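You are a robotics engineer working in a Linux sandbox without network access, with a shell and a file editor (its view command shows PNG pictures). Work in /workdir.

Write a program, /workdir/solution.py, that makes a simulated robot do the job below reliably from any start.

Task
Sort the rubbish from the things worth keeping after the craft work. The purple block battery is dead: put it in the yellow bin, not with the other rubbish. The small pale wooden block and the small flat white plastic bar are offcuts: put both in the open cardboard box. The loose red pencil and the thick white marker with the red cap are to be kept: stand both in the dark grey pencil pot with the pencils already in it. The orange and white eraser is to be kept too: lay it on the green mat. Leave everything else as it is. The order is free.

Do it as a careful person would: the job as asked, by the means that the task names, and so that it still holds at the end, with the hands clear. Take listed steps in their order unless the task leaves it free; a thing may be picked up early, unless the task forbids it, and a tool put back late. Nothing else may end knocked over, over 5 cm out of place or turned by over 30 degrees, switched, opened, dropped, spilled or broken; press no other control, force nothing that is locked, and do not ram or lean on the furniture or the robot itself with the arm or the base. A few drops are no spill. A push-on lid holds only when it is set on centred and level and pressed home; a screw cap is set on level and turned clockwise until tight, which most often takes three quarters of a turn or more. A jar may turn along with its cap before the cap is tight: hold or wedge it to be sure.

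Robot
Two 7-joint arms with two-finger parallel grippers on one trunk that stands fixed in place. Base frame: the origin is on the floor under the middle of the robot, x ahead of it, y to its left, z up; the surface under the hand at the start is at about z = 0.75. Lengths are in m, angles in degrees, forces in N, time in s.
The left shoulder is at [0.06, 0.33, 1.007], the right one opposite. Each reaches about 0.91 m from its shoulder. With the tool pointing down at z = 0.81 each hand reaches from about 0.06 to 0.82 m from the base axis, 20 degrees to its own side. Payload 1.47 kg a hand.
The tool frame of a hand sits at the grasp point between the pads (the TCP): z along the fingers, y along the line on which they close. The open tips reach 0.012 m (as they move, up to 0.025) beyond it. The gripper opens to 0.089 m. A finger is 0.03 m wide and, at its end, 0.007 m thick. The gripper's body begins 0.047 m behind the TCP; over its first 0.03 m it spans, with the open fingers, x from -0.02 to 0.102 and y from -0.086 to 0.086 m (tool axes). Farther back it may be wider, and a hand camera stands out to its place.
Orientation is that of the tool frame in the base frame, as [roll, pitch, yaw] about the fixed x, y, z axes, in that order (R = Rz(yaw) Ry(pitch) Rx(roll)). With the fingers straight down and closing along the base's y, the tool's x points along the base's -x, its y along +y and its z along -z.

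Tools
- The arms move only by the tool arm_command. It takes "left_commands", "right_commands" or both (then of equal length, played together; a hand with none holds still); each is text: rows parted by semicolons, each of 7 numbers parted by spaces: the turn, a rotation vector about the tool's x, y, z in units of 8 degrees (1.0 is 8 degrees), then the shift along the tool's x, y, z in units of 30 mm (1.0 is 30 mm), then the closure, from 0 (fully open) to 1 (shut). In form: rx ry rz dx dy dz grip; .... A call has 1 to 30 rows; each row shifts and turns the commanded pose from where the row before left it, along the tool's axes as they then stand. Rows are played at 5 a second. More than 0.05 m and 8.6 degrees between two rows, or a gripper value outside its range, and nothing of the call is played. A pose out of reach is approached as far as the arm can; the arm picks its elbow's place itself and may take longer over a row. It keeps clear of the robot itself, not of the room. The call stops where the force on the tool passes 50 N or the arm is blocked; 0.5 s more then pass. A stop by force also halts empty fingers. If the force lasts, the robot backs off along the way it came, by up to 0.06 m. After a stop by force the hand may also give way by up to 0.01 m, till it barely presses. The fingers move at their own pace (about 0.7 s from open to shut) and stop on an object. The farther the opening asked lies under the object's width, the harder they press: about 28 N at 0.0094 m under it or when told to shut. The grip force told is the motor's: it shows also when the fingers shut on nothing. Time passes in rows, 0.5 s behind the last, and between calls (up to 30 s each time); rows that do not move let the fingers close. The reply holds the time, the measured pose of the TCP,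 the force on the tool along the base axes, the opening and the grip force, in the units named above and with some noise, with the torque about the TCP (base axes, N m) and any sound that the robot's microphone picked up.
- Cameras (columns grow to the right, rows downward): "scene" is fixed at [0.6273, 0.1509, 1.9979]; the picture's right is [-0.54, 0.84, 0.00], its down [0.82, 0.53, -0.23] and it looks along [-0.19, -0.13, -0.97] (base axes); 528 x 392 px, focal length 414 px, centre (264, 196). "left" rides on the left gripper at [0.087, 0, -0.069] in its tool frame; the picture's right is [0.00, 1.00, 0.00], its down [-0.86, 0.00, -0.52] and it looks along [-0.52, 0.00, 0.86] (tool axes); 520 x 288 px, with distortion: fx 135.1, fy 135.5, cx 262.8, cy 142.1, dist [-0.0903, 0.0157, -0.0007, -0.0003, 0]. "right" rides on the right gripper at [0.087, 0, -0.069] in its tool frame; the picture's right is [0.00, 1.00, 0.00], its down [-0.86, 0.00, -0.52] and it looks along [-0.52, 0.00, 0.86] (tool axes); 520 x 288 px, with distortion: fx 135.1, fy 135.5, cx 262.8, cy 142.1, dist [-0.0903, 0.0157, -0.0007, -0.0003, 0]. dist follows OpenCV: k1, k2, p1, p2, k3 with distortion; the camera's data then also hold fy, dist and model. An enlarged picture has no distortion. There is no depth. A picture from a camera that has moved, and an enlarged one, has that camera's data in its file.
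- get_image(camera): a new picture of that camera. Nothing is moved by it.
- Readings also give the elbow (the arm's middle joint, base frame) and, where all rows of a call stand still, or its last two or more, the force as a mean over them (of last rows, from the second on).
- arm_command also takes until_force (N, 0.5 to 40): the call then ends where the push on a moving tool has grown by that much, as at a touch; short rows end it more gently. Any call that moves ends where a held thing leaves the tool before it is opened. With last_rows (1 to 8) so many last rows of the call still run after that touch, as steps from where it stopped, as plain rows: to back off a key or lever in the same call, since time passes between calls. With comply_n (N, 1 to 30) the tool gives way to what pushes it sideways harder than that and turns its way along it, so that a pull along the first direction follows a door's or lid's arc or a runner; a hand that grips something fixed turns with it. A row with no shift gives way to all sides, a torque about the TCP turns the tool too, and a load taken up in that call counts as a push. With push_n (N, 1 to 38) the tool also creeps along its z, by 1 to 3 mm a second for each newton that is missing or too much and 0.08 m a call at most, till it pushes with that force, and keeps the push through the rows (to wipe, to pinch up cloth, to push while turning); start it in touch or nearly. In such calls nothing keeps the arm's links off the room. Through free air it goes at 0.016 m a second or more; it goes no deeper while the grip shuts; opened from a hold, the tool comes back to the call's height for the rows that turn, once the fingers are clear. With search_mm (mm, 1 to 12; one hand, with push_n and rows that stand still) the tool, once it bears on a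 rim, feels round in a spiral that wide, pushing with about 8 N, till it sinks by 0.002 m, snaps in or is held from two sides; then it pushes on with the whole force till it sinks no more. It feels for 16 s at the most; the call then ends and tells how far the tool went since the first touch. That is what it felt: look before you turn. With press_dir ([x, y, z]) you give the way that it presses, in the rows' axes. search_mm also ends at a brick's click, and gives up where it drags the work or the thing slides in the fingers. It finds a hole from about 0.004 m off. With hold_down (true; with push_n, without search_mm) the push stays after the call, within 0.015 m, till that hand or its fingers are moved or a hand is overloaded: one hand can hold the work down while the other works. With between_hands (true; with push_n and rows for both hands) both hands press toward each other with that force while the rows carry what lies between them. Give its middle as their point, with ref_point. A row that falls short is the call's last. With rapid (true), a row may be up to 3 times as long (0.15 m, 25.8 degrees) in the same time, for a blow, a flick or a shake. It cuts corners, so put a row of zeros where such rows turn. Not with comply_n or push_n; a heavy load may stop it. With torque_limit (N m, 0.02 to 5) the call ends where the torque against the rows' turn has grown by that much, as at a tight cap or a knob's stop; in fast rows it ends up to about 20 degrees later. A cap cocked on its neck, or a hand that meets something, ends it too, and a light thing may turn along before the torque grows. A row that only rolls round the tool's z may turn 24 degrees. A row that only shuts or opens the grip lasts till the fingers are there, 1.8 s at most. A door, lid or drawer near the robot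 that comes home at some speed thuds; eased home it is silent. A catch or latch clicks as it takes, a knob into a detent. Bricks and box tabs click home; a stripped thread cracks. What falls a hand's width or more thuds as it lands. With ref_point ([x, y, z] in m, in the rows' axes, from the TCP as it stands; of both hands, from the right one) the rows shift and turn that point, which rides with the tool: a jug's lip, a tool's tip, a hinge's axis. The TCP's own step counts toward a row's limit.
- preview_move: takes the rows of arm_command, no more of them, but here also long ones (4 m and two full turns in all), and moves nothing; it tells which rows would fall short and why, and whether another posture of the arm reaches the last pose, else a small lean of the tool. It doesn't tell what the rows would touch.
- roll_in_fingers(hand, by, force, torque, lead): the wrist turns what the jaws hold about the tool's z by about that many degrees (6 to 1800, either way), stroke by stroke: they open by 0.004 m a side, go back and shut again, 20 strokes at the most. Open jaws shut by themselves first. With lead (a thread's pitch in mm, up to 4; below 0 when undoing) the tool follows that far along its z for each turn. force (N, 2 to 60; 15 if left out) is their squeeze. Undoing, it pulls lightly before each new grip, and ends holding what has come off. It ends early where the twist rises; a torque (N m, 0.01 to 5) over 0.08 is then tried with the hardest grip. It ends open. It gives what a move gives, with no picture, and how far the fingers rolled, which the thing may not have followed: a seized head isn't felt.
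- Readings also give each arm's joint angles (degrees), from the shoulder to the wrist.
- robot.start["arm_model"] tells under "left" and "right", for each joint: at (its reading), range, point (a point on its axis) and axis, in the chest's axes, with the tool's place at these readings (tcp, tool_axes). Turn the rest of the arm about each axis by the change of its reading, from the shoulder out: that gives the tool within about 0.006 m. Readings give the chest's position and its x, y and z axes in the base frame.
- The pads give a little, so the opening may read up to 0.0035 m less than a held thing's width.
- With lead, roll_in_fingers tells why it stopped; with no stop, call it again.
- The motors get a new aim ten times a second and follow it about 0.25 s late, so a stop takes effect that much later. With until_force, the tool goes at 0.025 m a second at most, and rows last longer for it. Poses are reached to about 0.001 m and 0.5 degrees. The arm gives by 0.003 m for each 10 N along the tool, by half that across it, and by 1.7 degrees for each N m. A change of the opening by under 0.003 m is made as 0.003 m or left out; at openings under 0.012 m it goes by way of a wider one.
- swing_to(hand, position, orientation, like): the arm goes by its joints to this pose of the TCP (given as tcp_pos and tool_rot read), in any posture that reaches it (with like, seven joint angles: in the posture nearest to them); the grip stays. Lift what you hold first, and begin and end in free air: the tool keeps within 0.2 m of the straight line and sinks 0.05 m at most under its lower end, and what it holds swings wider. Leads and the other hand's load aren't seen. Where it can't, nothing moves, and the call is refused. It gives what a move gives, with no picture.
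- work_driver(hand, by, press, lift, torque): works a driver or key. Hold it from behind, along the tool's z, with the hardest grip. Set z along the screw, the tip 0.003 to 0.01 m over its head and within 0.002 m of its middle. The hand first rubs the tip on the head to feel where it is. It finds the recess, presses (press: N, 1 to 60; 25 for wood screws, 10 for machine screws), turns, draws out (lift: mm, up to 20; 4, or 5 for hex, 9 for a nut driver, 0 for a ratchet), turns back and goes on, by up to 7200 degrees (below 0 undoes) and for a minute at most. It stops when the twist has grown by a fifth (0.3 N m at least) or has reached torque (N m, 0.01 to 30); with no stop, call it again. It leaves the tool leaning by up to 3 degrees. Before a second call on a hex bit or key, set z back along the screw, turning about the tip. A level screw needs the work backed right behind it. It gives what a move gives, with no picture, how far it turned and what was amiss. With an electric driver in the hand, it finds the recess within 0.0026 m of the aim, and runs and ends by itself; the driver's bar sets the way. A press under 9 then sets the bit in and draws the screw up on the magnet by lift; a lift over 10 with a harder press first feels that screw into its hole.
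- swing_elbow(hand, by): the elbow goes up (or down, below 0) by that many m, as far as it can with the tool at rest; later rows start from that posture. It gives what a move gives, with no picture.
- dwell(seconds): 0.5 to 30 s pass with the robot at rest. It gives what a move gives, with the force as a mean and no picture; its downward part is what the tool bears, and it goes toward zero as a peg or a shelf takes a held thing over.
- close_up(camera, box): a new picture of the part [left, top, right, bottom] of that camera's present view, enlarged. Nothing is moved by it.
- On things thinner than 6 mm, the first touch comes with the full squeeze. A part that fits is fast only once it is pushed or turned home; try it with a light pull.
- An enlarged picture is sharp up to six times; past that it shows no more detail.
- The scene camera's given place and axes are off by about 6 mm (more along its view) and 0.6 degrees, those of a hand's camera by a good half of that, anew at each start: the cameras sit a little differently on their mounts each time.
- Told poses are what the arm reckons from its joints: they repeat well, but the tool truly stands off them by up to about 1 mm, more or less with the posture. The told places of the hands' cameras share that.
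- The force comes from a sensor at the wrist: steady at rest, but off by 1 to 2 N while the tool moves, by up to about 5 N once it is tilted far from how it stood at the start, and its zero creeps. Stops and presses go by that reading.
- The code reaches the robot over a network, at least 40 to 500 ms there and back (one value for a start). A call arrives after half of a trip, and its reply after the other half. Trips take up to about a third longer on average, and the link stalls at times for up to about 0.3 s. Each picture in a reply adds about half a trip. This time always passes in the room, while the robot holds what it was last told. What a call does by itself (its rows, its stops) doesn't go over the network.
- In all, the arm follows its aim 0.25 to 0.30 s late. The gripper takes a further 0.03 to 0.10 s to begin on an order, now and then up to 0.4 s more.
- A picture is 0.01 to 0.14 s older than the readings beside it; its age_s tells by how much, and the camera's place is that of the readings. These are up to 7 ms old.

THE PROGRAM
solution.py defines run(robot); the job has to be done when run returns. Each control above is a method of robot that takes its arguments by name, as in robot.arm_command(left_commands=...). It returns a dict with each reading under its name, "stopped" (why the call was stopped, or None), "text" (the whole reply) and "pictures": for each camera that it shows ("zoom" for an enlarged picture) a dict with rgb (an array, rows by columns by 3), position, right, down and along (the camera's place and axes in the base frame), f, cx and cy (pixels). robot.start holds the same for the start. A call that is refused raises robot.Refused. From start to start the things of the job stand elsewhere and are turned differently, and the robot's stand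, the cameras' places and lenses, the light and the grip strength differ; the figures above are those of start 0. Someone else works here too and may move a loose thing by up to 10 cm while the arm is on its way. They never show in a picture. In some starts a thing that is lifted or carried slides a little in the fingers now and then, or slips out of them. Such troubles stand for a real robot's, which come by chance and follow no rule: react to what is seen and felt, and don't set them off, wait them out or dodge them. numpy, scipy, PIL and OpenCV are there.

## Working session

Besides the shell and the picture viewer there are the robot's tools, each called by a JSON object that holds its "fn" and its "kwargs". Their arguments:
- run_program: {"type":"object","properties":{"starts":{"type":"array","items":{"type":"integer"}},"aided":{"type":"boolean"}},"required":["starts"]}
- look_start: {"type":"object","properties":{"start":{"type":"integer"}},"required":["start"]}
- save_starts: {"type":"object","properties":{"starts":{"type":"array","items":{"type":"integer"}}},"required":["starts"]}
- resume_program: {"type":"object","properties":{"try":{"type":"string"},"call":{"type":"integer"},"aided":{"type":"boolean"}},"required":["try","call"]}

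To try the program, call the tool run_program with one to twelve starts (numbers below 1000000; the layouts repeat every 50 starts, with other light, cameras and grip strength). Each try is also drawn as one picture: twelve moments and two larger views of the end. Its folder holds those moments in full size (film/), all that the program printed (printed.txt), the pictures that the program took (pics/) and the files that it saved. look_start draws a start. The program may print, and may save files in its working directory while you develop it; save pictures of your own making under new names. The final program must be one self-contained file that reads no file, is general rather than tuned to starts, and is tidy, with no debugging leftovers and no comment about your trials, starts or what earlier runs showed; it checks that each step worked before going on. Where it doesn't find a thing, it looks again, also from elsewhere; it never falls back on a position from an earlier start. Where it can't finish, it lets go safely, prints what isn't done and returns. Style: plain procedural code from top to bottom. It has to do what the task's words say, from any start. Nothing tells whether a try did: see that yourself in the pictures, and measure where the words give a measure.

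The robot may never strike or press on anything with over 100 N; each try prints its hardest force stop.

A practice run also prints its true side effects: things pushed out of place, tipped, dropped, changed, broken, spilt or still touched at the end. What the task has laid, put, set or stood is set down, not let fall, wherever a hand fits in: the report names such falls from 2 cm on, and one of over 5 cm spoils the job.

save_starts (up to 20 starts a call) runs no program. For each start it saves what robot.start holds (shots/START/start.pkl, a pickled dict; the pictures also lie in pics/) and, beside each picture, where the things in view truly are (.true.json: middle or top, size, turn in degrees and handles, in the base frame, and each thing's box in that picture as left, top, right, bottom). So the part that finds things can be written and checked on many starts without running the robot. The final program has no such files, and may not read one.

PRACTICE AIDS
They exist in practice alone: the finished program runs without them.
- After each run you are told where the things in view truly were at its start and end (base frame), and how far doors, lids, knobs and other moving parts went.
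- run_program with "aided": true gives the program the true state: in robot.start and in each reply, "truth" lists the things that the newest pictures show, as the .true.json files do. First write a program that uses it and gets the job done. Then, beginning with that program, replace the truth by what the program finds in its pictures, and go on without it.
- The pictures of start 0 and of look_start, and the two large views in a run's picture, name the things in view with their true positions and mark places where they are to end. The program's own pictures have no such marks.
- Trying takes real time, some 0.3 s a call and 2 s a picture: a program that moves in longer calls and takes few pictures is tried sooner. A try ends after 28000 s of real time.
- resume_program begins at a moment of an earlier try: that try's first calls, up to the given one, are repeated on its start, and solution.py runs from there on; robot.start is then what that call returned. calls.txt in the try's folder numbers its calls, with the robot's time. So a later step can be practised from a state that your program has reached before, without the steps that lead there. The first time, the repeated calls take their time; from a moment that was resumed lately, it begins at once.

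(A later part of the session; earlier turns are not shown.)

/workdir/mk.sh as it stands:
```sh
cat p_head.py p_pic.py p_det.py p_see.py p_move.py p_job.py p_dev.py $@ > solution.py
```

```bash
cd /workdir; sh mk.sh; cat p_head.py; cat p_job.py
```

```text
"""Sort the craft table: battery to the bin, offcuts to the box, pens to the pot, eraser to the mat.

A pose is [x, y, z, yaw, tilt, roll] in m and degrees: the tool points down, is turned by yaw, and
is leant by tilt about the line on which its fingers close and by roll across it. A place is [x, y, yaw].
"""
from itertools import product

import cv2
import numpy as np
from scipy.optimize import least_squares, minimize
from scipy.spatial.transform import Rotation

TABLE = 0.75
FLOOR = TABLE + 0.003
HIGH = TABLE + 0.25
SIDE = {'left': 1, 'right': -1}
HOME = {'battery': 'bin', 'bar': 'box', 'block': 'box', 'eraser': 'mat', 'marker': 'pot', 'pencil': 'pot'}
HOVER = {'bin': 0.98, 'box': 0.99, 'pot': 1.05, 'mat': 0.95, 'table': 0.98}
PEN_HOLD = {'marker': 0.058, 'pencil': 0.048}
PEN_TILTS = (55, 45)
WORK_AREA = (0.2, 0.72, -0.42, 0.38)
# For each container, the part of the table's plane where the scene camera shows it, and the area of its middle.
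STANDING_AREAS = {'box': ((0.08, 0.72, 0, 0.92), (0.25, 0.57, 0.15, 0.7)), 'bin': ((0.08, 0.72, -0.88, 0), None),
                  'pot': ((0.23, 0.84, -0.22, 0.42), (0.35, 0.72, -0.1, 0.3))}
FULL_WIDTH = 0.089
POT_INSIDE, POT_HEIGHT = 0.0325, 0.095
CONTAINERS = {'bin': ((0.145, 0.23), (0.15, 0.235), 0.125), 'box': ((0.21, 0.25), (0.18, 0.22), 0.14)}

arms = {}
cameras = {}
things = {}
room = {}


def turn(vector):
    return cv2.Rodrigues(np.asarray(vector, float))[0]


def turn_between(a, b):
    return cv2.Rodrigues(a.T @ b)[0].ravel()


def heading(yaw):
    return np.array([np.cos(np.radians(yaw)), np.sin(np.radians(yaw)), 0])


def nearest_turn(yaw, near, period=360):
    return near + (yaw - near + period / 2) % period - period / 2


def frame(pose):
    yaw, tilt, roll = np.radians(pose[3:])
    return turn([0, 0, yaw]) @ turn([0, np.pi + tilt, 0]) @ turn([roll, 0, 0])


def tool_axes(reply, hand):
    return Rotation.from_euler('xyz', reply[hand + '_tool_rot'], degrees=True).as_matrix()


def placed(points, place):
    """Points of a thing's own frame (z from the table) in the base frame."""
    return np.asarray(points) @ turn([0, 0, np.radians(place[2])]).T + [place[0], place[1], TABLE]


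def raised(pose, by):
    return pose + [0, 0, by, 0, 0, 0]


def around(place, reach):
    return place[0] - reach, place[0] + reach, place[1] - reach, place[1] + reach


def within(points, area):
    return (points[..., 0] > area[0]) & (points[..., 0] < area[1]) & (points[..., 1] > area[2]) & (points[..., 1] < area[3])


def apart(a, b):
    return np.hypot(a[..., 0] - b[..., 0], a[..., 1] - b[..., 1])


# ---------------------------------------------------------------- choosing grips and places

def easy(hand, options, points, height, origin=None):
    """Yield the options (a pose, its worth and more) that the arm gets to with ease, the best first."""
    options = [dict(option, pose=pose, worth=option['worth'] - strain(hand, pose), hand=hand)
               for option in options for pose in unwound(hand, option['pose'])
               if apart(pose[:3] - 0.247 * frame(pose)[:, 2], arms[hand]['shoulder']) < 0.71]
    failed, yaw = np.zeros((0, 6)), origin and origin['pose'][3]
    options.sort(key=lambda option: (1e-5 * abs(option['pose'][3] - yaw) if origin else 0) - option['worth'])
    for option in options:
        pose = option['pose']
        if len(failed) < 80 and not (np.abs(failed - pose) < [0.02, 0.02, 0.02, 5, 5, 5]).all(1).any():
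            if origin:
                joints = rehearse(hand, origin['joints'], origin['pose'], arc(hand, origin['pose'], pose, height), points)
            else:
                above = raised(pose, max(0, height - pose[2]))
                joints = posture(hand, above)
                joints = None if joints is None else rehearse(hand, joints, above, [pose], points)
            if joints is None:
                failed = np.vstack([failed, pose])
            else:
                yield dict(option, joints=joints)


def grip_pose(thing, quarter, tilt, roll, along):
    """The pose that takes the thing with the lowest corner of the finger tips just clear of its rest."""
    length, width, height = thing['size']
    across = length if quarter % 2 else width
    pose = np.array([0, 0, 0, thing['place'][2] + 90 * quarter, tilt, roll])
    corner = frame(pose) @ [-0.015 * np.sign(tilt), 0, tip_length(across)]
    level = thing['base'] + max(0.001 + (across / 2 + 0.012) * abs(np.sin(np.radians(roll))), height - 0.019)
    pose[:3] = np.r_[thing['place'][:2], level] + along * heading(pose[3]) - corner
    return pose, across


def tried_before(pose):
    """A cost for each time that the fingers have come down like this without taking the thing."""
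    return 0.012 * sum(apart(pose, miss) < 0.015 and np.abs(nearest_turn(pose - miss, 0)[3:]).max() < 12
                       for miss in room['misses'])


def grips(hand, name, thing, points, to_stand):
    """Yield the ways to take the thing, the best first.

    A pen that is to stand is taken aslant by its top end, an offcut by one half, to lie in one end of the box.
    """
    length, _, height = thing['size']
    if to_stand:
        ways = [((0, tilt, 0, PEN_HOLD[name]), 0.01 * k) for k, tilt in enumerate(PEN_TILTS)]
    else:
        shifts = (0, length / 4, -length / 4) + ((0.05, -0.05) if name in PEN_HOLD else ()) if length > 0.04 else (0,)
        liked = -length / 4 if HOME[name] == 'box' else 0
        ways = [((quarter, tilt, roll, shift - 0.008 * np.sign(tilt)),
                 4e-4 * abs(tilt) + 7e-4 * abs(roll) + 0.3 * abs(shift - liked))
                for quarter in range(4) for tilt in (0, 15, -15, 30, -30) for roll in (0, 7, -7, 14, -14, 21, -21)
                for shift in (shifts if quarter % 2 == 0 else (0,))]
    near = points[apart(points, thing['place']) < 0.35]
    options = []
    for way, cost in ways:
        pose, across = grip_pose(thing, *way)
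        cost += tried_before(pose)
        askew = (across + 0.012) * abs(np.sin(np.radians(way[2])))
        if across < 0.065 and askew + 0.002 < height * (0.5 if name in PEN_HOLD else 0.7):
            for play in (0.012,) if way[2] else (0.022, 0.012):
                clear = gap(near, pose, hand_boxes(across + play))
                if clear > (0.006 if to_stand else 0.001):
                    worth = min(clear, 0.012) + play / 6 - cost - (0.02 if across > 0.03 else 0)
                    options.append(dict(pose=pose, worth=worth, across=across, opening=across + play, way=way))
    return easy(hand, options, points, HIGH)


def load_of(name, thing, pose):
    """How the thing sits in a hand that took it in this pose."""
    length, width, height = thing['size']
    across = abs(np.sin(np.radians(thing['place'][2] - pose[3]))) > 0.7
    centre = (np.r_[thing['place'][:2], thing['base'] + height / 2] - pose[:3]) @ frame(pose) * [1, 0, 1]
    return dict(name=name, size=thing['size'], centre=centre, tilt=pose[4], twist=thing['place'][2] - pose[3],
                width=length if across else width, length=width if across else length)


def pose_to_lay(load, x, y, base, yaw):
    pose = np.array([x, y, base + load['size'][2] / 2, yaw, load['tilt'], 0])
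    pose[:3] -= frame(pose) @ load['centre']
    return pose


def laying_gap(load, pose, points):
    """The room round the hand and round what it holds, as it lays it down in this pose."""
    middle = np.r_[pose[:3] + frame(pose) @ load['centre'], pose[3], 0, 0]
    half = np.array([load['length'], load['width'], load['size'][2]]) / 2
    return min(gap(points, pose, hand_boxes(load['width'] + 0.008)), gap(points, middle, np.r_[-half, half][None]))


def container_options(load, container, points, drop):
    """For each yaw, the roomiest pose that brings the load to that much over the container's floor."""
    place = things[container]['place']
    near = points[apart(points, place) < 0.17]
    taken = [thing['place'] for thing in things.values() if thing.get('site') == container]
    spots = placed(grid(-0.04, 0.041, -0.07, 0.071, 0.01, 0).reshape(-1, 3), place)
    options = []
    for yaw in place[2] + np.arange(0, 360, 15):
        in_line = np.abs((spots - np.r_[place[:2], 0]) @ heading(yaw + 90)) < 0.021
        poses = [pose_to_lay(load, x, y, FLOOR + drop, yaw) for x, y, _ in spots[in_line]]
        clear = [laying_gap(load, pose, near) - 0.02 * apart(pose, place) for pose in poses]
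        if max(clear) > 0.005:
            pose = poses[np.argmax(clear)]
            spare = min([0.06] + [apart(pose, other) for other in taken])
            options.append(dict(pose=pose, worth=max(clear) + 0.2 * spare - 2 * drop, drop=drop))
    return options


def free_spots(area, load, radius):
    """Spots of the area ('mat' or 'top') with nothing within the radius, and the room that each has."""
    spots, free = room['spots'], room[area]
    for name in HOME:
        if name in things and name != load['name']:
            free = np.minimum(free, apart(spots, things[name]['place']) - things[name]['size'][0] / 2)
    chosen = (free > radius) & within(spots, WORK_AREA)
    return spots[chosen], free[chosen]


def mat_options(load, points):
    spots, free = free_spots('mat', load, 0.04)
    options = []
    for spot, spare in zip(spots, free):
        for yaw in range(0, 360, 45):
            pose = pose_to_lay(load, spot[0], spot[1], FLOOR, yaw)
            options.append(dict(pose=pose, worth=0.3 * min(spare, 0.06) - 0.05 * spot[0]))
    options.sort(key=lambda option: -option['worth'])
    return [option for option in options[:800] if laying_gap(load, option['pose'], points) > 0.015]


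def channels(radius):
    """Spots in the pot, each the best near it, where an upright pen passes the others, with the room left."""
    centre = things['pot']['place'] * [1, 1, 0]
    spots = grid(*around(centre, 0.03), 0.001, 0).reshape(-1, 3)
    spots = spots[apart(spots, centre) < POT_INSIDE - radius - 0.0005]
    pens = pot_pens()
    clear = POT_INSIDE - apart(spots, centre)
    if len(pens):
        clear = np.minimum(clear, (apart(spots[:, None], pens) - pens[:, 3]).min(1))
    for spot in room['jams']:
        clear = clear - 0.004 * (apart(spots, centre + spot) < 0.005)
    found = []
    for k in np.argsort(-clear):
        if len(found) < 6 and all(apart(spots[k], spot) > 0.012 for spot, _ in found):
            found.append((spots[k], clear[k] - radius))
    return found


def pose_to_stand(load, spot, yaw):
    pose = np.array([spot[0], spot[1], FLOOR + load['size'][0] / 2, yaw, load['tilt'] - 90, 0])
    pose[:3] -= frame(pose) @ load['centre']
    return pose


def pot_options(load, points):
    near = points[apart(points, things['pot']['place']) < 0.3]
    options = []
    for spot, spare in channels(load['size'][2] / 2):
        for yaw in range(0, 360, 6):
            choices = []
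            for drop in (0, 0.007, 0.014):
                pose = raised(pose_to_stand(load, spot, yaw), drop)
                clear = gap(near, pose, hand_boxes(load['width'] + 0.006))
                worth = min(clear, 0.005) + 0.1 * clear + 2 * min(spare, 0.002) - 0.15 * drop
                choices.append(dict(pose=pose, spot=spot, drop=drop, worth=worth, clear=clear, spare=spare))
            options.append(max(choices, key=lambda option: option['worth']))
    return [option for option in options if option['clear'] > -0.006]


def goal_of(option, load, site):
    """The option as a goal: it tells where the load's middle is to end, however it then sits in the hand."""
    return option and dict(option, site=site, middle=option['pose'][:3] + frame(option['pose']) @ load['centre'])


def best_home(hand, load, points, origin):
    home = HOME[load['name']]
    if home in CONTAINERS:
        tiers = (container_options(load, home, points, drop) for drop in np.arange(0, 0.045, 0.008))
    else:
        tiers = [pot_options(load, points) if home == 'pot' else mat_options(load, points)]
    reached = (option for options in tiers for option in easy(hand, options, points, HOVER[home], origin))
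    return goal_of(next(reached, None), load, home)


def takers(name):
    """The hands that reach the thing's home."""
    return [hand for hand in SIDE
            if HOME[name] == 'mat' or apart(things[HOME[name]]['place'], arms[hand]['shoulder']) < 0.75]


def direct_job(name, thing, points):
    """The best grip with which one hand takes the thing all the way home, or None."""
    jobs = []
    for hand in takers(name):
        tried = set()
        for grip in grips(hand, name, thing, points, name in PEN_HOLD):
            kind = grip['way'][1], grip['way'][3], grip['across']
            if kind not in tried:
                tried.add(kind)
                home = best_home(hand, load_of(name, thing, grip['pose']), points, grip)
                if home:
                    jobs.append(dict(grip, worth=grip['worth'] + home['worth'], goal=home))
                if len(tried) > 4 or (home and not (home['site'] in CONTAINERS and home['drop'])):
                    break
    return max(jobs, key=lambda job: job['worth'], default=None)


def best_stage(hand, load, points, origin):
    """A free place where this hand can lay its load for a grip that takes it home."""
    name = load['name']
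    taker = min(takers(name) or [hand],
                key=lambda other: apart(things.get(HOME[name], things['pot'])['place'], arms[other]['shoulder']))
    spots, free = free_spots('top', load, load['size'][0] / 2 + 0.008)
    cost = sum(np.abs(apart(spots, arms[other]['shoulder']) - 0.42) for other in (hand, taker)) - 2 * np.minimum(free, 0.11)
    tried = []
    for spot in spots[np.argsort(cost)]:
        if len(tried) >= 12 or any(apart(spot, other) < 0.04 for other in tried):
            continue
        tried.append(spot)
        options = []
        for yaw in range(0, 360, 15 if name in PEN_HOLD else 45):
            thing = dict(place=np.r_[spot[:2], yaw + load['twist']], size=load['size'], base=spot[2])
            pose = pose_to_lay(load, *spot, yaw)
            if laying_gap(load, pose, points) > 0.012:
                for other in takers(name):
                    grip = next(grips(other, name, thing, points, name in PEN_HOLD), None)
                    options += [dict(pose=pose, worth=grip['worth'])] if grip else []
        for stage in easy(hand, options, points, HOVER['table'], origin):
            return goal_of(stage, load, 'table')
    return None


def choose_job(name):
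    """A grip and a goal: the thing's home if one hand can take it there, else a place to take it from anew."""
    thing, points = things[name], obstacles(name)
    job = direct_job(name, thing, points)
    if job:
        return job
    choices = [next(grips(hand, name, thing, points, False), None) for hand in SIDE]
    for grip in sorted(filter(None, choices), key=lambda grip: -grip['worth']):
        stage = best_stage(grip['hand'], load_of(name, thing, grip['pose']), points, grip)
        if stage:
            return dict(grip, goal=stage)
< truncated lines 326-365 >
... hand):
    pose = arms[hand]['pose']
    move(robot, hand, [raised(pose, 0.03)], step=0.01)
    move(robot, hand, [raised(pose, max(0.04, 0.98 - pose[2]))])


def approach(robot, name):
    """Bring an open hand over the thing, as a hand's camera shows it. Returns the job and the grip's pose, or None."""
    confirmed = False
    for _ in range(5):
        job = choose_job(name)
        if job is None:
            confirm(robot, name)
            return None
        hand, planned = job['hand'], things[name]['place']
        LOG('job', name, hand, job['pose'], job['way'][:3], job['opening'], job['goal']['site'])
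        park(robot, [other for other in SIDE if other != hand])
        arms[hand]['grip'] = 1 - job['opening'] / FULL_WIDTH
        travel(robot, hand, raised(job['pose'], 0.07))
        if not look_closely(robot, hand, name, things[name]['size'][0] / 2 + 0.045) and not confirmed:
            confirmed = confirm(robot, name)
            if confirmed:
                continue
            return None
        thing = things[name]
        thing['place'][2] = nearest_turn(thing['place'][2], planned[2], 360 if name in PEN_HOLD else 180)
        pose, across = grip_pose(thing, *job['way'])
        pose[3] = nearest_turn(pose[3], job['pose'][3])
        if apart(pose, job['pose']) < 0.006 and abs(pose[3] - job['pose'][3]) < 10 and across == job['across']:
            return job, pose
    return None


def straddle(robot, job, pose, height):
    """Lower the open fingers to the thing's rest, on both sides of it. True if nothing was in their way."""
    hand = job['hand']
    if move(robot, hand, [raised(pose, 0.06)]) or move(robot, hand, [raised(pose, 0.012)], step=0.01, until_force=5):
        return False
    for opening in [job['opening']] + [job['across'] + 0.004] * (height < 0.006):
        if opening < job['opening']:
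            set_grip(robot, hand, opening)
        touched = feel(robot, hand, raised(pose, -0.006 if height < 0.02 else 0))
        if arms[hand]['pose'][2] > pose[2] + 0.005:
            return False
        if touched:
            move(robot, hand, [raised(arms[hand]['pose'], tip_length(job['across']) - tip_length(opening) + 0.0008)])
    return True


def take(robot, name, job, pose):
    """Close the hand on the thing. Returns the load, or None with the hand empty and clear."""
    hand, thing = job['hand'], things[name]
    if straddle(robot, job, pose, thing['size'][2]):
        width = set_grip(robot, hand, 0)
        LOG('grip', name, 'dz', arms[hand]['pose'][2] - pose[2], 'width', width)
        for size in [thing['size']] + [size for size, _ in LOOKS[name] if size[0] == thing['size'][0]]:
            load = load_of(name, dict(thing, size=size), arms[hand]['pose'])
            if abs(width - load['width']) < 0.004:
                room['origins'].setdefault(name, thing['place'])
                return dict(load, gripped=width)
        set_grip(robot, hand, job['opening'])
    LOG('take failed', name, arms[hand]['pose'] - pose)
    room['misses'].append(pose)
    back_off(robot, hand)
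    return None


def drag_out(robot, name):
    """Press lightly on a thing that no grip reaches, and draw it into the open. True if the fingers got on to it."""
    drag = choose_drag(name)
    if drag is None:
        return False
    hand, pose = drag['hand'], drag['pose']
    LOG('drag', name, hand, pose, drag['shift'][:2])
    park(robot, [other for other in SIDE if other != hand])
    arms[hand]['grip'] = 1 - 0.001 / FULL_WIDTH
    travel(robot, hand, raised(pose, 0.06))
    touched = move(robot, hand, [raised(pose, 0.012)], step=0.01, until_force=4) or feel(robot, hand, raised(pose, -0.008))
    on_it = touched and abs(arms[hand]['pose'][2] - pose[2]) < 0.006
    LOG('pressed', touched, arms[hand]['pose'][2] - pose[2])
    if on_it:
        room['origins'].setdefault(name, things[name]['place'])
        pressed = raised(arms[hand]['pose'], -0.002)
        move(robot, hand, [pressed])
        feel(robot, hand, pressed + drag['shift'], force=15)
    room['misses'].append(pose)
    back_off(robot, hand)
    return on_it


def holding(hand, load):
    return arms[hand]['width'] > min(load['gripped'] - 0.004, 0.6 * load['gripped'])


def low_route(hand, load, end, bulge, points):
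    """A path to the end pose that keeps the hand and its load just over what lies beneath them."""
    start = arms[hand]['pose']
    path = np.array([start] + steps(start, arc(hand, raised(start, end[2] - start[2]), end, 0, bulge)[1:], 0.025))
    body = np.vstack([outline(load['length'], load['width'], z * load['size'][2], 1) for z in (-0.5, 0.5)])
    body = load['centre'] + body @ frame([0, 0, 0, 0, load['tilt'], 0])
    boxes = np.vstack([hand_boxes(load['width']), np.r_[body.min(0), body.max(0)]])
    for pose in path:
        near = points[apart(points, pose) < 0.25]
        pose[2] = FLOOR + 0.03 - (body @ frame(pose)[2]).min()
        while gap(near, pose, boxes) < 0.02:
            pose[2] += 0.015
    path[0, 2], path[-1, 2] = max(path[0, 2], start[2]), max(path[-1, 2], end[2])
    way = np.r_[0, np.cumsum(apart(path[1:], path[:-1]))]
    path[:, 2] = (path[:, 2] - np.maximum(0, 1.3 * np.abs(way - way[:, None]) - 0.02)).max(1)
    path = np.array(steps(start, [*path, end], 0.004))
    moves = np.diff(path, axis=0, prepend=[start])
    rows = np.cumsum(np.maximum(np.linalg.norm(moves[:, :3], axis=1) / 0.04, np.linalg.norm(moves[:, 3:], axis=1) / 6))
    return [*path[np.unique(np.searchsorted(rows, np.arange(1, rows[-1])))], end]


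def carry(robot, hand, load, end):
    """Bring the load to the pose, low and off the table's edge and the containers if the arm can. True if it got there."""
    arm, points = arms[hand], obstacles(load['name'], wary=True)

    def risk(bulge):
        under = np.array(steps(arm['pose'], arc(hand, arm['pose'], end, 0, bulge), 0.01))
        under = under[np.r_[True, apart(under[1:], under[:-1]) > 0.002]]
        over_others = sum(np.maximum(0, 1 - apart(under, things[name]['place']) / radius).sum()
                          for name, radius in (('pot', 0.13), ('bin', 0.16), ('box', 0.17))
                          if name != HOME[load['name']] and name in things)
        return 20 * abs(bulge) + (~within(under, (room['edge'] + 0.06, 0.74, -1, 1))).sum() + 4 * over_others

    path = [end]
    if apart(arm['pose'], end) > 0.02 or np.abs(arm['pose'][3:] - end[3:]).max() > 15:
        routes = (low_route(hand, load, end, bulge, points) for bulge in sorted(np.arange(-0.16, 0.17, 0.04), key=risk)[:5])
        path = next((route for route in routes if rehearse(hand, arm['joints'], arm['pose'], route, points) is not None),
                    arc(hand, arm['pose'], end, HOVER['pot' if end[4] < load['tilt'] - 45 else 'table']))
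    lifted = steps(arm['pose'], [raised(arm['pose'], 0.02)], 0.011) if path[0][2] > arm['pose'][2] + 0.02 else []
    LOG('carry', len(path), np.round(np.array(path)[::3, 2] - TABLE, 2))
    return move(robot, hand, lifted + path, step=0.045) is None and holding(hand, load)


def let_go(robot, hand, load):
    set_grip(robot, hand, max(arms[hand]['width'], load['gripped']) + 0.009)
    back_off(robot, hand)


def aim(load, goal):
    """The hand's pose that puts the load at the goal."""
    pose = np.r_[goal['middle'], goal['pose'][3], load['tilt'] - 90 * (goal['site'] == 'pot'), 0]
    pose[:3] -= frame(pose) @ load['centre']
    return pose


def check_site(robot, hand, goal):
    """Look at the goal's container from over it. Returns the goal as the container stands now, and if it was seen."""
    site = goal['site']
    before = things[site]
    if not look_closely(robot, hand, site, 0.12 if site == 'pot' else 0.2):
        return goal, False
    was, now = before['place'], things[site]['place']
    now[2] = was[2] if site == 'pot' else nearest_turn(now[2], was[2], 180)
    LOG('site', site, now - was)
    if apart(now, was) < 0.012 and abs(now[2] - was[2]) < 5:
        now = was
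    things[site] = dict(before, place=now)
    middle = placed((goal['middle'] - [*was[:2], TABLE]) @ turn([0, 0, np.radians(was[2])]), now)
    return dict(goal, middle=middle, pose=goal['pose'] + [0, 0, 0, now[2] - was[2], 0, 0]), True


def lower(robot, hand, load, goal, sure):
    """Lower the load till it touches, all by feel unless the way is sure. Returns how far short of the goal that was."""
    pose, stopped = aim(load, goal), None
    above = raised(pose, arms[hand]['pose'][2] - pose[2])
    if goal['site'] == 'pot':
        inward = np.r_[things['pot']['place'][:2] - goal['middle'][:2], 0, 0, 0, 0] * 0.2
        depth = POT_HEIGHT - 0.003 - goal['drop']
        move(robot, hand, [above + inward])
        way_in = [raised(pose + inward, depth - 0.006), raised(pose, depth - 0.016), raised(pose, 0.012)]
        stopped = move(robot, hand, way_in, step=0.01, until_force=4)
    elif above[2] > pose[2] + 0.05:
        stopped = move(robot, hand, [above, raised(pose, 0.04)], **({} if sure else {'until_force': 4}))
    if not stopped and holding(hand, load):
        feel(robot, hand, raised(pose, 0 if goal['site'] == 'pot' and goal['drop'] else -0.01 - goal.get('drop', 0)))
    LOG('lowered', load['name'], arms[hand]['pose'][2] - pose[2], arms[hand]['width'])
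    return arms[hand]['pose'][2] - pose[2]


def deliver(robot, job, taken):
    """Set the load down at the job's goal. True if it was; else it has slipped out or is put back."""
    hand, name, goal, load = job['hand'], taken['name'], job['goal'], taken
    site, middle = goal['site'], np.r_[things[name]['place'][:2], FLOOR + load['size'][2] / 2]
    origin = dict(pose=arms[hand]['pose'], middle=middle, site='table')
    for attempt in range(5):
        if goal is None or not holding(hand, load):
            break
        pose = aim(load, goal)
        sure = site not in things or (site in CONTAINERS and attempt == 0 and unmoved(robot, site))
        LOG('goal', name, pose, *['%s %.4f' % (k, goal[k]) for k in ('worth', 'drop', 'clear', 'spare') if k in goal])
        if carry(robot, hand, load, raised(pose, 0.04 if sure else HOVER[site] - pose[2])):
            if not sure:
                goal, sure = check_site(robot, hand, goal)
            if site == 'pot':
                load = seat(robot, hand, taken)
            change = aim(load, goal) - pose
            if np.linalg.norm(change[:3]) < 0.02 and abs(change[3]) < 6 and abs(change[4]) < 3:
                if lower(robot, hand, load, goal, sure) < 0.012 + 0.005 * attempt:
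                    let_go(robot, hand, load)
                    things[name] = dict(size=load['size'], base=FLOOR, site=site,
                                        place=np.r_[goal['middle'][:2], pose[3] + load['twist']])
                    return True
                if site == 'pot':
                    room['jams'].append((goal['middle'] - things['pot']['place']) * [1, 1, 0])
                move(robot, hand, [raised(arms[hand]['pose'], max(0.03, HOVER[site] - arms[hand]['pose'][2]))], step=0.02)
        if holding(hand, load):
            goal = (best_stage if site == 'table' else best_home)(hand, load, obstacles(name), arms[hand])
    LOG('deliver failed', name, arms[hand]['width'])
    if holding(hand, load):
        carry(robot, hand, load, raised(aim(load, origin), 0.04))
        lower(robot, hand, load, origin, False)
    let_go(robot, hand, load)
    if site == 'pot':
        things['pot'].pop('pens', None)
    return False


# ---------------------------------------------------------------- the job

def arrived(robot, hand, name):
    """Look whether the thing that was just let go is at its home."""
    if name in PEN_HOLD:
        del things[name]
        before = things['pot'].get('pens', [])
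        inspect_pot(robot)
        return len(things['pot'].get('pens', [])) > len(before)
    return look_closely(robot, hand, name, 0.09) and things[name]['site'] == HOME[name]


def bring_home(robot, name, loose):
    """Find the thing and take it home, trying again after a slip or a miss. True once it is there."""
    home, set_down, stages, room['decoys'] = HOME[name], False, 0, []
    for _ in range(8):
        survey(robot, loose)
        for needed in ('pot', home):
            if needed != 'mat' and needed not in things and not search(robot, needed):
                return False
        if 'pens' not in things['pot']:
            inspect_pot(robot)
        if set_down and things.get(name, dict(site=home))['site'] == home:
            return True
        if name not in things and not search(robot, name):
            return False
        refused = len(room['decoys'])
        ready = approach(robot, name)
        if not ready and len(room['decoys']) == refused:
            set_down = set_down or things[name]['site'] == home
            if set_down or not (room['daring'] and drag_out(robot, name)):
                return set_down
        load = ready and take(robot, name, *ready)
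        if load:
            laid = deliver(robot, ready[0], load)
            set_down = laid and things[name]['site'] == home
            stages += laid and not set_down
            if stages > 2 or (set_down and arrived(robot, ready[0]['hand'], name)):
                return set_down
    return set_down


def strays(robot, names):
    """Those of the things that the cameras show lying away from their homes."""
    survey(robot, list(HOME))
    return [name for name in names if name in things and things[name]['site'] != HOME[name]
            and confirm(robot, name) and things[name]['site'] != HOME[name]]


def empty_hands(robot):
    """Lower what a hand still holds till it rests, and let go of it."""
    for hand, arm in arms.items():
        if arm['grip'] == 1:
            feel(robot, hand, raised(arm['pose'], TABLE - arm['pose'][2]))
            let_go(robot, hand, dict(gripped=arm['width']))


def safely(robot, step, *arguments):
    """What the step returns; None, with the hands empty, if it breaks off."""
    try:
        return step(robot, *arguments)
    except Exception as error:
        LOG('Error', traceback.format_exc())
        print('Broke off %s: %s' % (step.__name__, error))
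        empty_hands(robot)
        return None


def run(robot):
    cv2.setNumThreads(1)
    things.clear()
    room.clear()
    room.update(jams=[], misses=[], decoys=[], origins={}, pens=[], edge=0)
    set_up_arms(robot.start)
    loose = list(HOME)
    if not safely(robot, calibrate):
        safely(robot, calibrate)
    for daring in (0, 0.4, 0.7):
        room['daring'] = daring
        for name in loose[:]:
            if safely(robot, bring_home, name, loose):
                loose.remove(name)
                LOG('DONE', name)
        loose += safely(robot, strays, [name for name in HOME if name not in loose]) or []
        if not loose:
            break
    safely(robot, park)
    for name in loose:
        print('Not done: the %s is not %s the %s.' % (name, 'on' if HOME[name] == 'mat' else 'in', HOME[name]))
```

```bash
cd /workdir; cat p_move.py; cat p_dev.py; cat t_j.py
```

```text
# ---------------------------------------------------------------- moving the arms

def note(reply, yaws=None):
    for hand, arm in arms.items():
        axes = tool_axes(reply, hand)
        yaw, tilt, roll = Rotation.from_matrix(np.diag([-1, 1, -1]) @ axes).as_euler('ZYX', degrees=True)
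        yaw = nearest_turn(-yaw, (yaws or {}).get(hand, arm['pose'][3]))
        arm.update(pose=np.r_[reply[hand + '_tcp_pos'], yaw, tilt, roll], axes=axes,
                   joints=np.array(reply[hand + '_joint angles']), width=reply[hand + '_width'])
    return reply


def set_up_arms(start):
    for hand in SIDE:
        model = {key: np.array(value, float) for key, value in start['arm_model'][hand].items()}
        chest, origin = np.array(start['chest axes']), np.array(start['chest position'])
        model.update(point=model['point'] @ chest + origin, tcp=model['tcp'] @ chest + origin,
                     axis=model['axis'] @ chest / np.linalg.norm(model['axis'], axis=1)[:, None],
                     tool_axes=Rotation.from_matrix((model['tool_axes'] @ chest).T).as_matrix())
        arms[hand] = dict(model=model, shoulder=model['point'][1], pose=np.zeros(6), grip=0.0)
    note(start)


def forward(hand, joints):
    """The tool's place and axes, and the joints' points and axes, at these joint angles."""
    model = arms[hand]['model']
    spin, shift, points, axes = np.eye(3), np.zeros(3), [], []
    for point, axis, angle in zip(model['point'], model['axis'], np.radians(joints - model['at'])):
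        points.append(spin @ point + shift)
        axes.append(spin @ axis)
        spin = spin @ turn(axis * angle)
        shift = points[-1] - spin @ point
    return spin @ model['tcp'] + shift, spin @ model['tool_axes'], np.array(points), np.array(axes)


def inverse(hand, joints, pose):
    """The joint angles near the given ones that reach the pose, and the joints' points; else None."""
    wanted = frame(pose)
    for _ in range(12):
        tcp, tool, points, axes = forward(hand, joints)
        miss = np.r_[pose[:3] - tcp, 0.3 * tool @ turn_between(tool, wanted)]
        if np.abs(miss).max() < 5e-4:
            return joints, points
        jacobian = np.vstack([np.cross(axes, tcp - points).T, 0.3 * axes.T])
        joints = joints + np.degrees(jacobian.T @ np.linalg.solve(jacobian @ jacobian.T + 2e-4 * np.eye(6), miss))
    return None


def steps(start, path, step=0.04):
    poses = []
    for end in path:
        yaw, tilt, roll = np.abs(end[3:] - start[3:])
        count = int(max(np.linalg.norm(end[:3] - start[:3]) / step, np.hypot(yaw + roll, tilt) / 7.5)) + 1
        poses.extend(np.linspace(start, end, count + 1)[1:])
        start = end
    return poses


def arc(hand, start, end, height, bulge=0.0, stride=0.2):
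    """A path that rises to the height, swings round the shoulder and comes down on the end pose."""
    centre = arms[hand]['shoulder']
    ends = [[apart(p, centre), np.arctan2(p[1] - centre[1], p[0] - centre[0]), max(p[2], height), *p[3:]]
            for p in (start, end)]
    polar = np.linspace(*ends, 2 + int(abs(ends[1][1] - ends[0][1]) / stride))
    polar[:, 0] += bulge * np.sin(np.linspace(0, np.pi, len(polar)))
    return [np.r_[centre[0] + r * np.cos(a), centre[1] + r * np.sin(a), rest] for r, a, *rest in polar] + [end]


def move(robot, hand, path, step=0.04, **options):
    """Follow the path; returns why the arm stopped on the way, or None."""
    arm = arms[hand]
    poses = steps(arm['pose'], path, step)
    poses += poses[-1:] * 2
    for first in range(0, len(poses), 30):
        part = poses[first:first + 30]
        at, axes, rows = arm['pose'][:3], arm['axes'], []
        for pose in steps(arm['pose'], part[:1], step)[:-1] + part:
            rows.append([*np.degrees(turn_between(axes, frame(pose))) / 8, *(pose[:3] - at) @ axes / 0.03, arm['grip']])
            at, axes = pose[:3], frame(pose)
        for rows in (rows[k:k + 30] for k in range(0, len(rows), 30)):
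            text = ';'.join(' '.join('%.5f' % value for value in row) for row in rows)
            reply = robot.arm_command(**{hand + '_commands': text}, **options)
            note(reply, {hand: (arm['pose'][3] + part[-1][3]) / 2})
            if reply['stopped']:
                return reply['stopped']
    if np.linalg.norm(arm['pose'][:3] - poses[-1][:3]) > 0.006 or np.abs(arm['pose'][3:] - poses[-1][3:]).max() > 3:
        return 'fell short'
    return None


def feel(robot, hand, pose, force=4.0):
    """Go gently to the pose; returns why the arm stopped on the way, or None."""
    return move(robot, hand, [pose], step=0.005, until_force=force)


def set_grip(robot, hand, width):
    arms[hand]['grip'] = float(np.clip(1 - width / FULL_WIDTH, 0, 1))
    note(robot.arm_command(**{hand + '_commands': '0 0 0 0 0 0 %.4f' % arms[hand]['grip']}))
    return arms[hand]['width']


# ---------------------------------------------------------------- room for the hand

def tip_length(width):
    return np.sqrt(0.055 ** 2 - (min(width, FULL_WIDTH) / 2 - 0.0085) ** 2) - 0.0294


def hand_boxes(width):
    """The hand as boxes in the tool frame, mirrored in y: low corner, high corner."""
    half, tip = width / 2, tip_length(width)
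    return np.array([[-0.015, half, tip - 0.042, 0.015, half + 0.007, tip],
                     [-0.008, half, tip - 0.045, 0.008, half + 0.015, tip - 0.008],
                     [-0.016, -1, -0.05, 0.016, half + 0.02, tip - 0.042],
                     [-0.008, -1, -0.05, 0.008, half + 0.034, tip - 0.054],
                     [-0.008, -1, -0.075, 0.008, 0.055 + 0.35 * width, tip - 0.061],
                     [-0.025, -1, -0.08, 0.025, 0.052, -0.047],
                     [-0.038, -1, -0.29, 0.038, 0.052, -0.08],
                     [-0.055, -1, -0.122, 0, 0.018, -0.08],
                     [0.075, -1, -0.103, 0.111, 0.02, -0.067],
                     [0, -1, -0.13, 0.095, 0.02, -0.09]])


def gap(points, pose, boxes):
    """The least distance from the boxes to the points, below zero where one lies inside."""
    local = (points - pose[:3]) @ frame(pose)
    local[:, 1] = np.abs(local[:, 1])
    local = local[(local[:, 1] < 0.11) & (np.abs(local[:, 0] - 0.03) < 0.11)]
    if not len(local):
        return 0.025
    out = np.maximum(boxes[:, None, :3] - local, local - boxes[:, None, 3:])
    distance = np.linalg.norm(np.maximum(out, 0), axis=2) + np.minimum(out.max(2), 0)
    return min(0.025, distance.min())


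def outline(length, width, height, step=0.006):
    corners = np.array([[-1, -1], [1, -1], [1, 1], [-1, 1], [-1, -1]]) * [length / 2, width / 2]
    edge = np.vstack([np.linspace(a, b, 2 + int(np.linalg.norm(b - a) / step))[1:] for a, b in zip(corners, corners[1:])])
    return np.column_stack([edge, np.full(len(edge), height)])


def pot_pens():
    """Points along the pens that stand in the pot, and their radii."""
    place = things['pot']['place'] * [1, 1, 0]
    lines = [np.column_stack([place + np.linspace(foot, top, 40), np.full(40, radius)])
             for foot, top, radius in things['pot'].get('pens', [])]
    return np.vstack(lines + [np.zeros((0, 4))])


def obstacles(but, wary=False):
    """Points on all that stands on the table, each with the points beneath it: the hand comes from above.

    If wary, the pot counts as full of pencils on all sides, seen or not.
    """
    tops = [room['clutter'] - (room['clutter'][:, 2:] - TABLE) * [0, 0, room['daring']]]
    for name, thing in things.items():
        if name == 'pot':
            shape = np.vstack([ring(radius, POT_HEIGHT) for radius in (POT_INSIDE, 0.036)]
                              + [ring(radius, 0.165, 24) for radius in (0.02, 0.04, 0.06) if wary])
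            pens = pot_pens()
            tops += [pens[:, :3] + pens[:, 3:] * side for side in ([1, 0, 1], [-1, 0, 1], [0, 1, 1], [0, -1, 1])]
        elif name == 'box':
            shape = np.vstack([outline(0.162, 0.203, 0.14), outline(0.172, 0.213, 0.14), outline(0.208, 0.247, 0.13, 0.012)])
        elif name == 'bin':
            shape = np.vstack([outline(0.14, 0.2, 0.125), outline(0.15, 0.235, 0.125)])
        elif name != but:
            shape = outline(*thing['size']) + [0, 0, thing['base'] - TABLE]
        else:
            continue
        tops.append(placed(shape, thing['place']))
    tops = np.vstack(tops)
    points = np.vstack([tops - [0, 0, depth] for depth in np.arange(0, 0.16, 0.01)])
    points = points[points[:, 2] > TABLE + 0.002]
    cells = np.round(points / 0.003).astype(int) @ [1, 1000, 1000000]
    return points[np.unique(cells, return_index=True)[1]]


def rehearse(hand, joints, start, path, points=np.zeros((0, 3))):
    """The joint angles at the end of the path, or None if the arm can't follow it with ease."""
    limits = arms[hand]['model']['range']
    tall = points[points[:, 2] > TABLE + 0.04][::5]
    for pose in steps(start, path, 0.05):
        found = inverse(hand, joints, pose)
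        if found is None:
            return None
        joints, links = found
        wrist, flange = links[5], pose[:3] - 0.247 * frame(pose)[:, 2]
        camera = pose[:3] + frame(pose) @ [0.094, 0, -0.085]
        body = np.vstack([np.linspace(links[3], wrist, 6), flange])
        bases = [apart(np.array([pose[:3], camera, wrist, flange]), arm['shoulder']).min() for arm in arms.values()]
        if ((joints < limits[:, 0] + 10).any() or (joints > limits[:, 1] - 10).any()
                or min(bases) < 0.17 or np.linalg.norm(wrist - links[1]) > 0.638
            or links[3, 2] < 1.05 or body[:, 2].min() < TABLE + 0.09):
            return None
        if body[:, 2].min() < TABLE + 0.23 and len(tall) and np.linalg.norm(tall[:, None] - body, axis=2).min() < 0.06:
            return None
    return joints


def posture(hand, pose):
    """Joint angles with the elbow up that reach the pose, or None."""
    out = pose[:3] - 0.247 * frame(pose)[:, 2] - arms[hand]['shoulder']
    bearing, side = np.degrees(np.arctan2(out[1], out[0])), SIDE[hand]
    wrist = np.clip(side * (pose[3] - bearing) - 180, -150, 150)
    joints = np.array([-side * bearing, 10, 0, 110, 0, 60, wrist])
    start = np.r_[forward(hand, joints)[0], bearing + side * (wrist + 180), 0, 0]
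    return rehearse(hand, joints, start, [pose])


def unwound(hand, pose):
    """The pose with each yaw, a full turn apart, that the wrist may have for it."""
    yaws = (pose[3] % 360 + np.array([-720, -360, 0, 360])) * SIDE[hand]
    return [np.r_[pose[:3], yaw * SIDE[hand], pose[4:]] for yaw in yaws if -90 < yaw < 340]


def strain(hand, pose):
    """A small cost for a wrist that is far from the middle of its turn, or a long reach."""
    out = pose[:2] - arms[hand]['shoulder'][:2]
    twist = SIDE[hand] * (pose[3] - np.degrees(np.arctan2(out[1], out[0]))) - 180
    return 0.004 * (twist / 150) ** 4 + 0.05 * max(0, np.linalg.norm(out) - 0.55)


def travel(robot, hand, pose):
    """Bring the empty hand to the pose, over all that stands on the table and with the elbow up."""
    arm = arms[hand]
    if apart(arm['pose'], pose) < 0.012 and np.abs(arm['pose'][3:] - pose[3:]).max() < 12:
        return move(robot, hand, [pose])
    path = arc(hand, arm['pose'], pose, HIGH, stride=1.2)
    if arm['pose'][2] < HIGH - 0.02:
        move(robot, hand, path[:1])
    for stop in path[1:-1]:
        joints = posture(hand, stop)
        angles = Rotation.from_matrix(frame(stop)).as_euler('xyz', degrees=True).tolist()
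        if joints is None and stop is not path[-2]:
            continue
        try:
            like = (arm['joints'] if joints is None else joints).tolist()
            note(robot.swing_to(hand=hand, position=stop[:3].tolist(), orientation=angles, like=like), {hand: stop[3]})
        except robot.Refused:
            LOG('REFUSED', traceback.format_exc()[-200:])
            move(robot, hand, arc(hand, arm['pose'], stop, HIGH))
    return move(robot, hand, [pose])


def park(robot, hands=tuple(SIDE)):
    """Take the arms off the table and out of the scene camera's way."""
    for hand in hands:
        pose = np.array([0.08, 0.74 * SIDE[hand], 1.05, 267 * SIDE[hand], 0, 0])
        if apart(arms[hand]['pose'], pose) > 0.02:
            travel(robot, hand, pose)



import time, pickle, traceback
np.set_printoptions(precision=4, suppress=True, linewidth=250)
_D = dict(t=0, truth={}, pics=[])
def LOG(*a):
    with open('log.txt', 'a') as f:
        print('%6.1f' % _D['t'], *[round(x, 4) if isinstance(x, float) else x for x in a], file=f)
def SAVE(kind, name, pic, **kw):
    _D['pics'].append(dict(kind=kind, name=name, pic=pic, t=_D['t'], T=dict(_D['truth']), P=_D.get('pens'), cameras=dict(cameras), things={k: dict(v) for k, v in things.items()}, **kw))
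class _Spy:
    def __init__(self, robot): self.__dict__['r'] = robot
    def __getattr__(self, k):
        f = getattr(self.r, k)
        if k in ('start', 'Refused'): return f
        def call(**kw):
            r = f(**kw); _D['t'] = r.get('t', _D['t']); _D['n'] = _D.get('n', 0) + 1
            h = 'left' if 'left_commands' in kw else 'right' if 'right_commands' in kw else kw.get('hand')
            extra = {x: r[x] for x in r if not x.startswith(('left_', 'right_', 'chest', 'left joints', 'right joints')) and x not in ('t', 'text', 'stopped', 'truth', 'pictures')}
            if h and h + '_tcp_pos' in r:
                LOG('   #%d' % _D['n'], h[0], np.array(r[h + '_tcp_pos']), 'w', r[h + '_width'], 'F', r[h + '_ft_force'], 'q', np.round(r[h + '_joint angles']).astype(int), 'ez', r[h + '_elbow'][2], r['stopped'] or '', extra or '')
            P = [t for t in r.get('truth', []) if t['name'] == 'pencil']
            if len(P) >= 6: _D['pens'] = P
            for t in r.get('truth', []):
                if t['name'] == 'glued pencil' or (t['name'] == 'block battery' and t['centre'][0] > 0.76 and t['centre'][1] > 0.3): continue
                if t['name'] == 'pencil' or 'yaw' not in t or (t['name'] == 'blunt pencil' and t['centre'][1] > 0.55 and t['centre'][0] > 0.6): continue
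                o = _D['truth'].get(t['name'])
                if o and (np.abs(np.array(o['centre']) - t['centre']).max() > 0.002 or abs(o['yaw'] - t['yaw']) > 3):
                    near = min(np.linalg.norm(np.array(t['centre']) - a['pose'][:3]) for a in arms.values()) if h is None else np.linalg.norm(np.array(t['centre']) - r[h + '_tcp_pos'])
                    LOG('   # truth' if near < 0.075 else 'MOVED', t['name'], o['centre'], o['yaw'], '->', t['centre'], t['yaw'], t['tilt'], 'hand %.2f' % near)
                _D['truth'][t['name']] = t
            return r
        return call
_N={'bar':'acrylic bar','block':'beech block','eraser':'eraser','marker':'marker pen','pencil':'blunt pencil','battery':'block battery','box':'open cardboard box','bin':'used battery bin','pot':'pencil pot'}
_spot = spot
def spot(view, name, area):
    ok = _spot(view, name, area); t = _D['truth'].get(_N[name])
    if ok and t:
        e = things[name]['place'] - [*t['centre'][:2], t['yaw']]; e[2] = 0 if name == 'pot' else nearest_turn(e[2], 0, 360 if name in PEN_HOLD else 180)
        big = np.hypot(*e[:2]) > (0.012 if name in CONTAINERS else 0.006 if view['eye'][2] > 1.5 else 0.003) or abs(e[2]) > 8
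        LOG('WRONG' if big else '   # err', name, 'scene' if view['eye'][2] > 1.5 else 'hand', '%.2f' % things[name]['rating'], (e * [1e3, 1e3, 1]).round(1))
    elif not ok: LOG('unseen', name, 'scene' if view['eye'][2] > 1.5 else 'hand')
    return ok
_inspect = inspect_pot
def inspect_pot(robot):
    _inspect(robot); t = _D['truth'].get('pencil pot')
    LOG('pens', len(things['pot']['pens']), [round(p[2] * 1e3) for p in things['pot']['pens']], t and ((things['pot']['place'][:2] - t['centre'][:2]) * 1e3).round(1))
_run = run
def run(robot):
    t0 = time.process_time()
    try: _run(_Spy(robot))
    except Exception: LOG(traceback.format_exc()); print('CRASH', traceback.format_exc()[-150:])
    pickle.dump(_D['pics'], open('pics.pkl', 'wb'))
    import resource; LOG('cpu', time.process_time() - t0, resource.getrusage(0).ru_maxrss // 1000)
from lib import *
exec(open('p_job.py').read())
def SAVE(*a,**k): pass
def state(run, s, t):
    es=[e for e in entries('%s_start%d'%(run,s),'survey')]
    e=min(es,key=lambda e:abs(e['t']-t))
    nxt=[x for x in pickle.load(open('runs/%s_start%d/pics.pkl'%(run,s),'rb')) if x['t']>e['t']][0]
    cameras.update(e['cameras']); things.clear(); things.update(nxt['things'])
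    set_up_arms(pickle.load(open('shots/%d/start.pkl'%s,'rb')))
    room.update(jams=[],misses=[],daring=0,edge=e['T']['pencil pot']['centre'][0]-0.27,pictures=e['pic']); room['first pictures']=e['pic']
    read_room(top_view(e['pic'],(0.14,0.82,-0.62,0.58)))
    return e
if __name__=='__main__':
    e=state('024',66,255)
    print({k:(v['place'],v.get('site')) for k,v in things.items()})
    name='block'; thing=things[name]; points=obstacles(name)
    for hand in takers(name):
        for k,grip in enumerate(grips(hand,name,thing,points,False)):
            if k>5: break
            load=load_of(name,thing,grip['pose']); o=container_options(load,'box',points)
            print(hand,grip['pose'],grip['way'],len(o),[(x['pose'][3].round(),x['drop'],round(x['worth'],3)) for x in o][:8], best_home(hand,load,points,grip) is not None)
```

```bash
cd /workdir; sed -n 236,292p p_job.py; cat ev.sh lg.sh
```

```text
    """A grip and a goal: the thing's home if one hand can take it there, else a place to take it from anew."""
    thing, points = things[name], obstacles(name)
    job = direct_job(name, thing, points)
    if job:
        return job
    choices = [next(grips(hand, name, thing, points, False), None) for hand in SIDE]
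    for grip in sorted(filter(None, choices), key=lambda grip: -grip['worth']):
        stage = best_stage(grip['hand'], load_of(name, thing, grip['pose']), points, grip)
        if stage:
            return dict(grip, goal=stage)
    return None


def presses(thing, near):
    """The poses with room that have the shut finger tips on the thing's top: on its middle, or on a pen's end."""
    length, _, height = thing['size']
    options = []
    for along in (0, 0.05, -0.05) if length > 0.1 else (0,):
        top = placed([along, 0, thing['base'] + height - TABLE], thing['place'])
        for yaw, tilt, roll in product(range(0, 360, 15), range(-45, 46, 15), range(-30, 31, 15)):
            pose = np.r_[top, yaw, tilt, roll]
            pose[:3] -= frame(pose) @ [-0.015 * np.sign(tilt), 0.005 * np.sign(roll), tip_length(0)]
            clear = gap(near, pose, hand_boxes(0))
            if clear > 0.004:
                options.append(dict(pose=pose, worth=min(clear, 0.012) - 1e-4 * (abs(tilt) + abs(roll)) - tried_before(pose)))
    return options


def choose_drag(name):
    """A press on the thing, and a shift that draws it to where a hand can take it; or None."""
    thing, points = things[name], obstacles(name)
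    place, half = thing['place'], np.array(thing['size']) / 2
    near, body = points[apart(points, place) < 0.35], np.r_[-half, half][None]
    lying, options = np.r_[place[:2], thing['base'] + half[2], place[2], 0, 0], presses(thing, near)
    least = min(gap(near, lying, body), 0.002) - 0.002
    for reach, yaw in product((0.05, 0.1), range(0, 360, 20)):
        shift = np.r_[reach * heading(yaw), 0, 0, 0]
        moved, way = dict(thing, place=place + shift[:3]), np.linspace(0.2 * shift, shift, 5)
        if (moved['place'][0] >= min(place[0], room['edge'] + 0.04) and all(gap(near, pose, body) > least for pose in lying + way)
                and any(next(grips(hand, name, moved, points, False), dict(worth=0))['worth'] > 0.006 for hand in SIDE)):
            free = [press for press in options if all(gap(near, pose, hand_boxes(0)) > 0.004 for pose in press['pose'] + way)]
            for press in (press for hand in SIDE for press in easy(hand, free, points, HIGH)):
                if rehearse(press['hand'], press['joints'], press['pose'], [press['pose'] + shift], points) is not None:
                    return dict(press, shift=shift)
    return None


# ---------------------------------------------------------------- taking and setting down

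def back_off(robot, hand):
    pose = arms[hand]['pose']
    move(robot, hand, [raised(pose, 0.03)], step=0.01)
    move(robot, hand, [raised(pose, max(0.04, 0.98 - pose[2]))])


def approach(robot, name):
    """Bring an open hand over the thing, as a hand's camera shows it. Returns the job and the grip's pose, or None."""
#!/bin/bash
# ev.sh RUN : unusual events of each try
for d in runs/$1_start*; do s=${d##*start}; echo -n "[$s] "; ./lg.sh $1 $s 200 | awk '
/WRONG|unseen|failed|REFUSED|Error|File/ && !(/unseen .* scene/) && !(/WRONG marker hand/) {k=$2" "$3" "$4; if (!(k in seen) || /failed/) {seen[k]=1; printf "%s|", substr($0,1,58)}}
/MOVED/ && $NF>0.2 {printf "%s|", substr($0,1,100)}
$2=="pens" {printf "pens%s|", $3}
$2=="job" {printf "%s%s|", substr($3,1,3), ($NF=="table"?"-relay":"")}
$2=="seat" && ($4<0.6 || $5>0.004 || $5<-0.004 || $6>3 || $6<-3) {printf "seat %.2f %s %s|", $4,$5,$6}
$2=="unmoved" && !/0\.9[1-9]|1\./ {printf "%s|", substr($0,index($0,"[")) }
$2=="goal" && /drop/ && $3!="pencil" && $3!="marker" {printf "w%.0f%s|", $(NF-2)*1000, ($NF>0?" DROP":"") }
$2=="lowered" && ($4>0.004) {printf "short %s|", $4}
$2=="carry" && 0 {}
$2=="cpu" {printf "t%d cpu%d mem%d", $1, $3, $4}' | tr -s ' '; echo; done
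#!/bin/bash
# lg.sh run start [width]        -> events;  lg.sh run start t0 t1 -> all lines between the times
f=$(ls runs/*$1_start$2/log.txt)
tidy() { sed -E "s/np.float64|array//g; s/ \{'st.*//; s/stopped in row [0-9]+ \([a-z ]*\): /STOP /; s/the force on the tool changed.*/touch/; s/; the commanded.*//; s/q \[.*\] ez [0-9.]*//; s/ +/ /g; s/\x27//g"; }
if [ -z "$4" ]; then grep -v '   #' $f | tidy | cut -c1-${3:-150}; else awk -v a=$3 -v b=$4 '$1>=a && $1<=b' $f | tidy | cut -c1-150; fi
```

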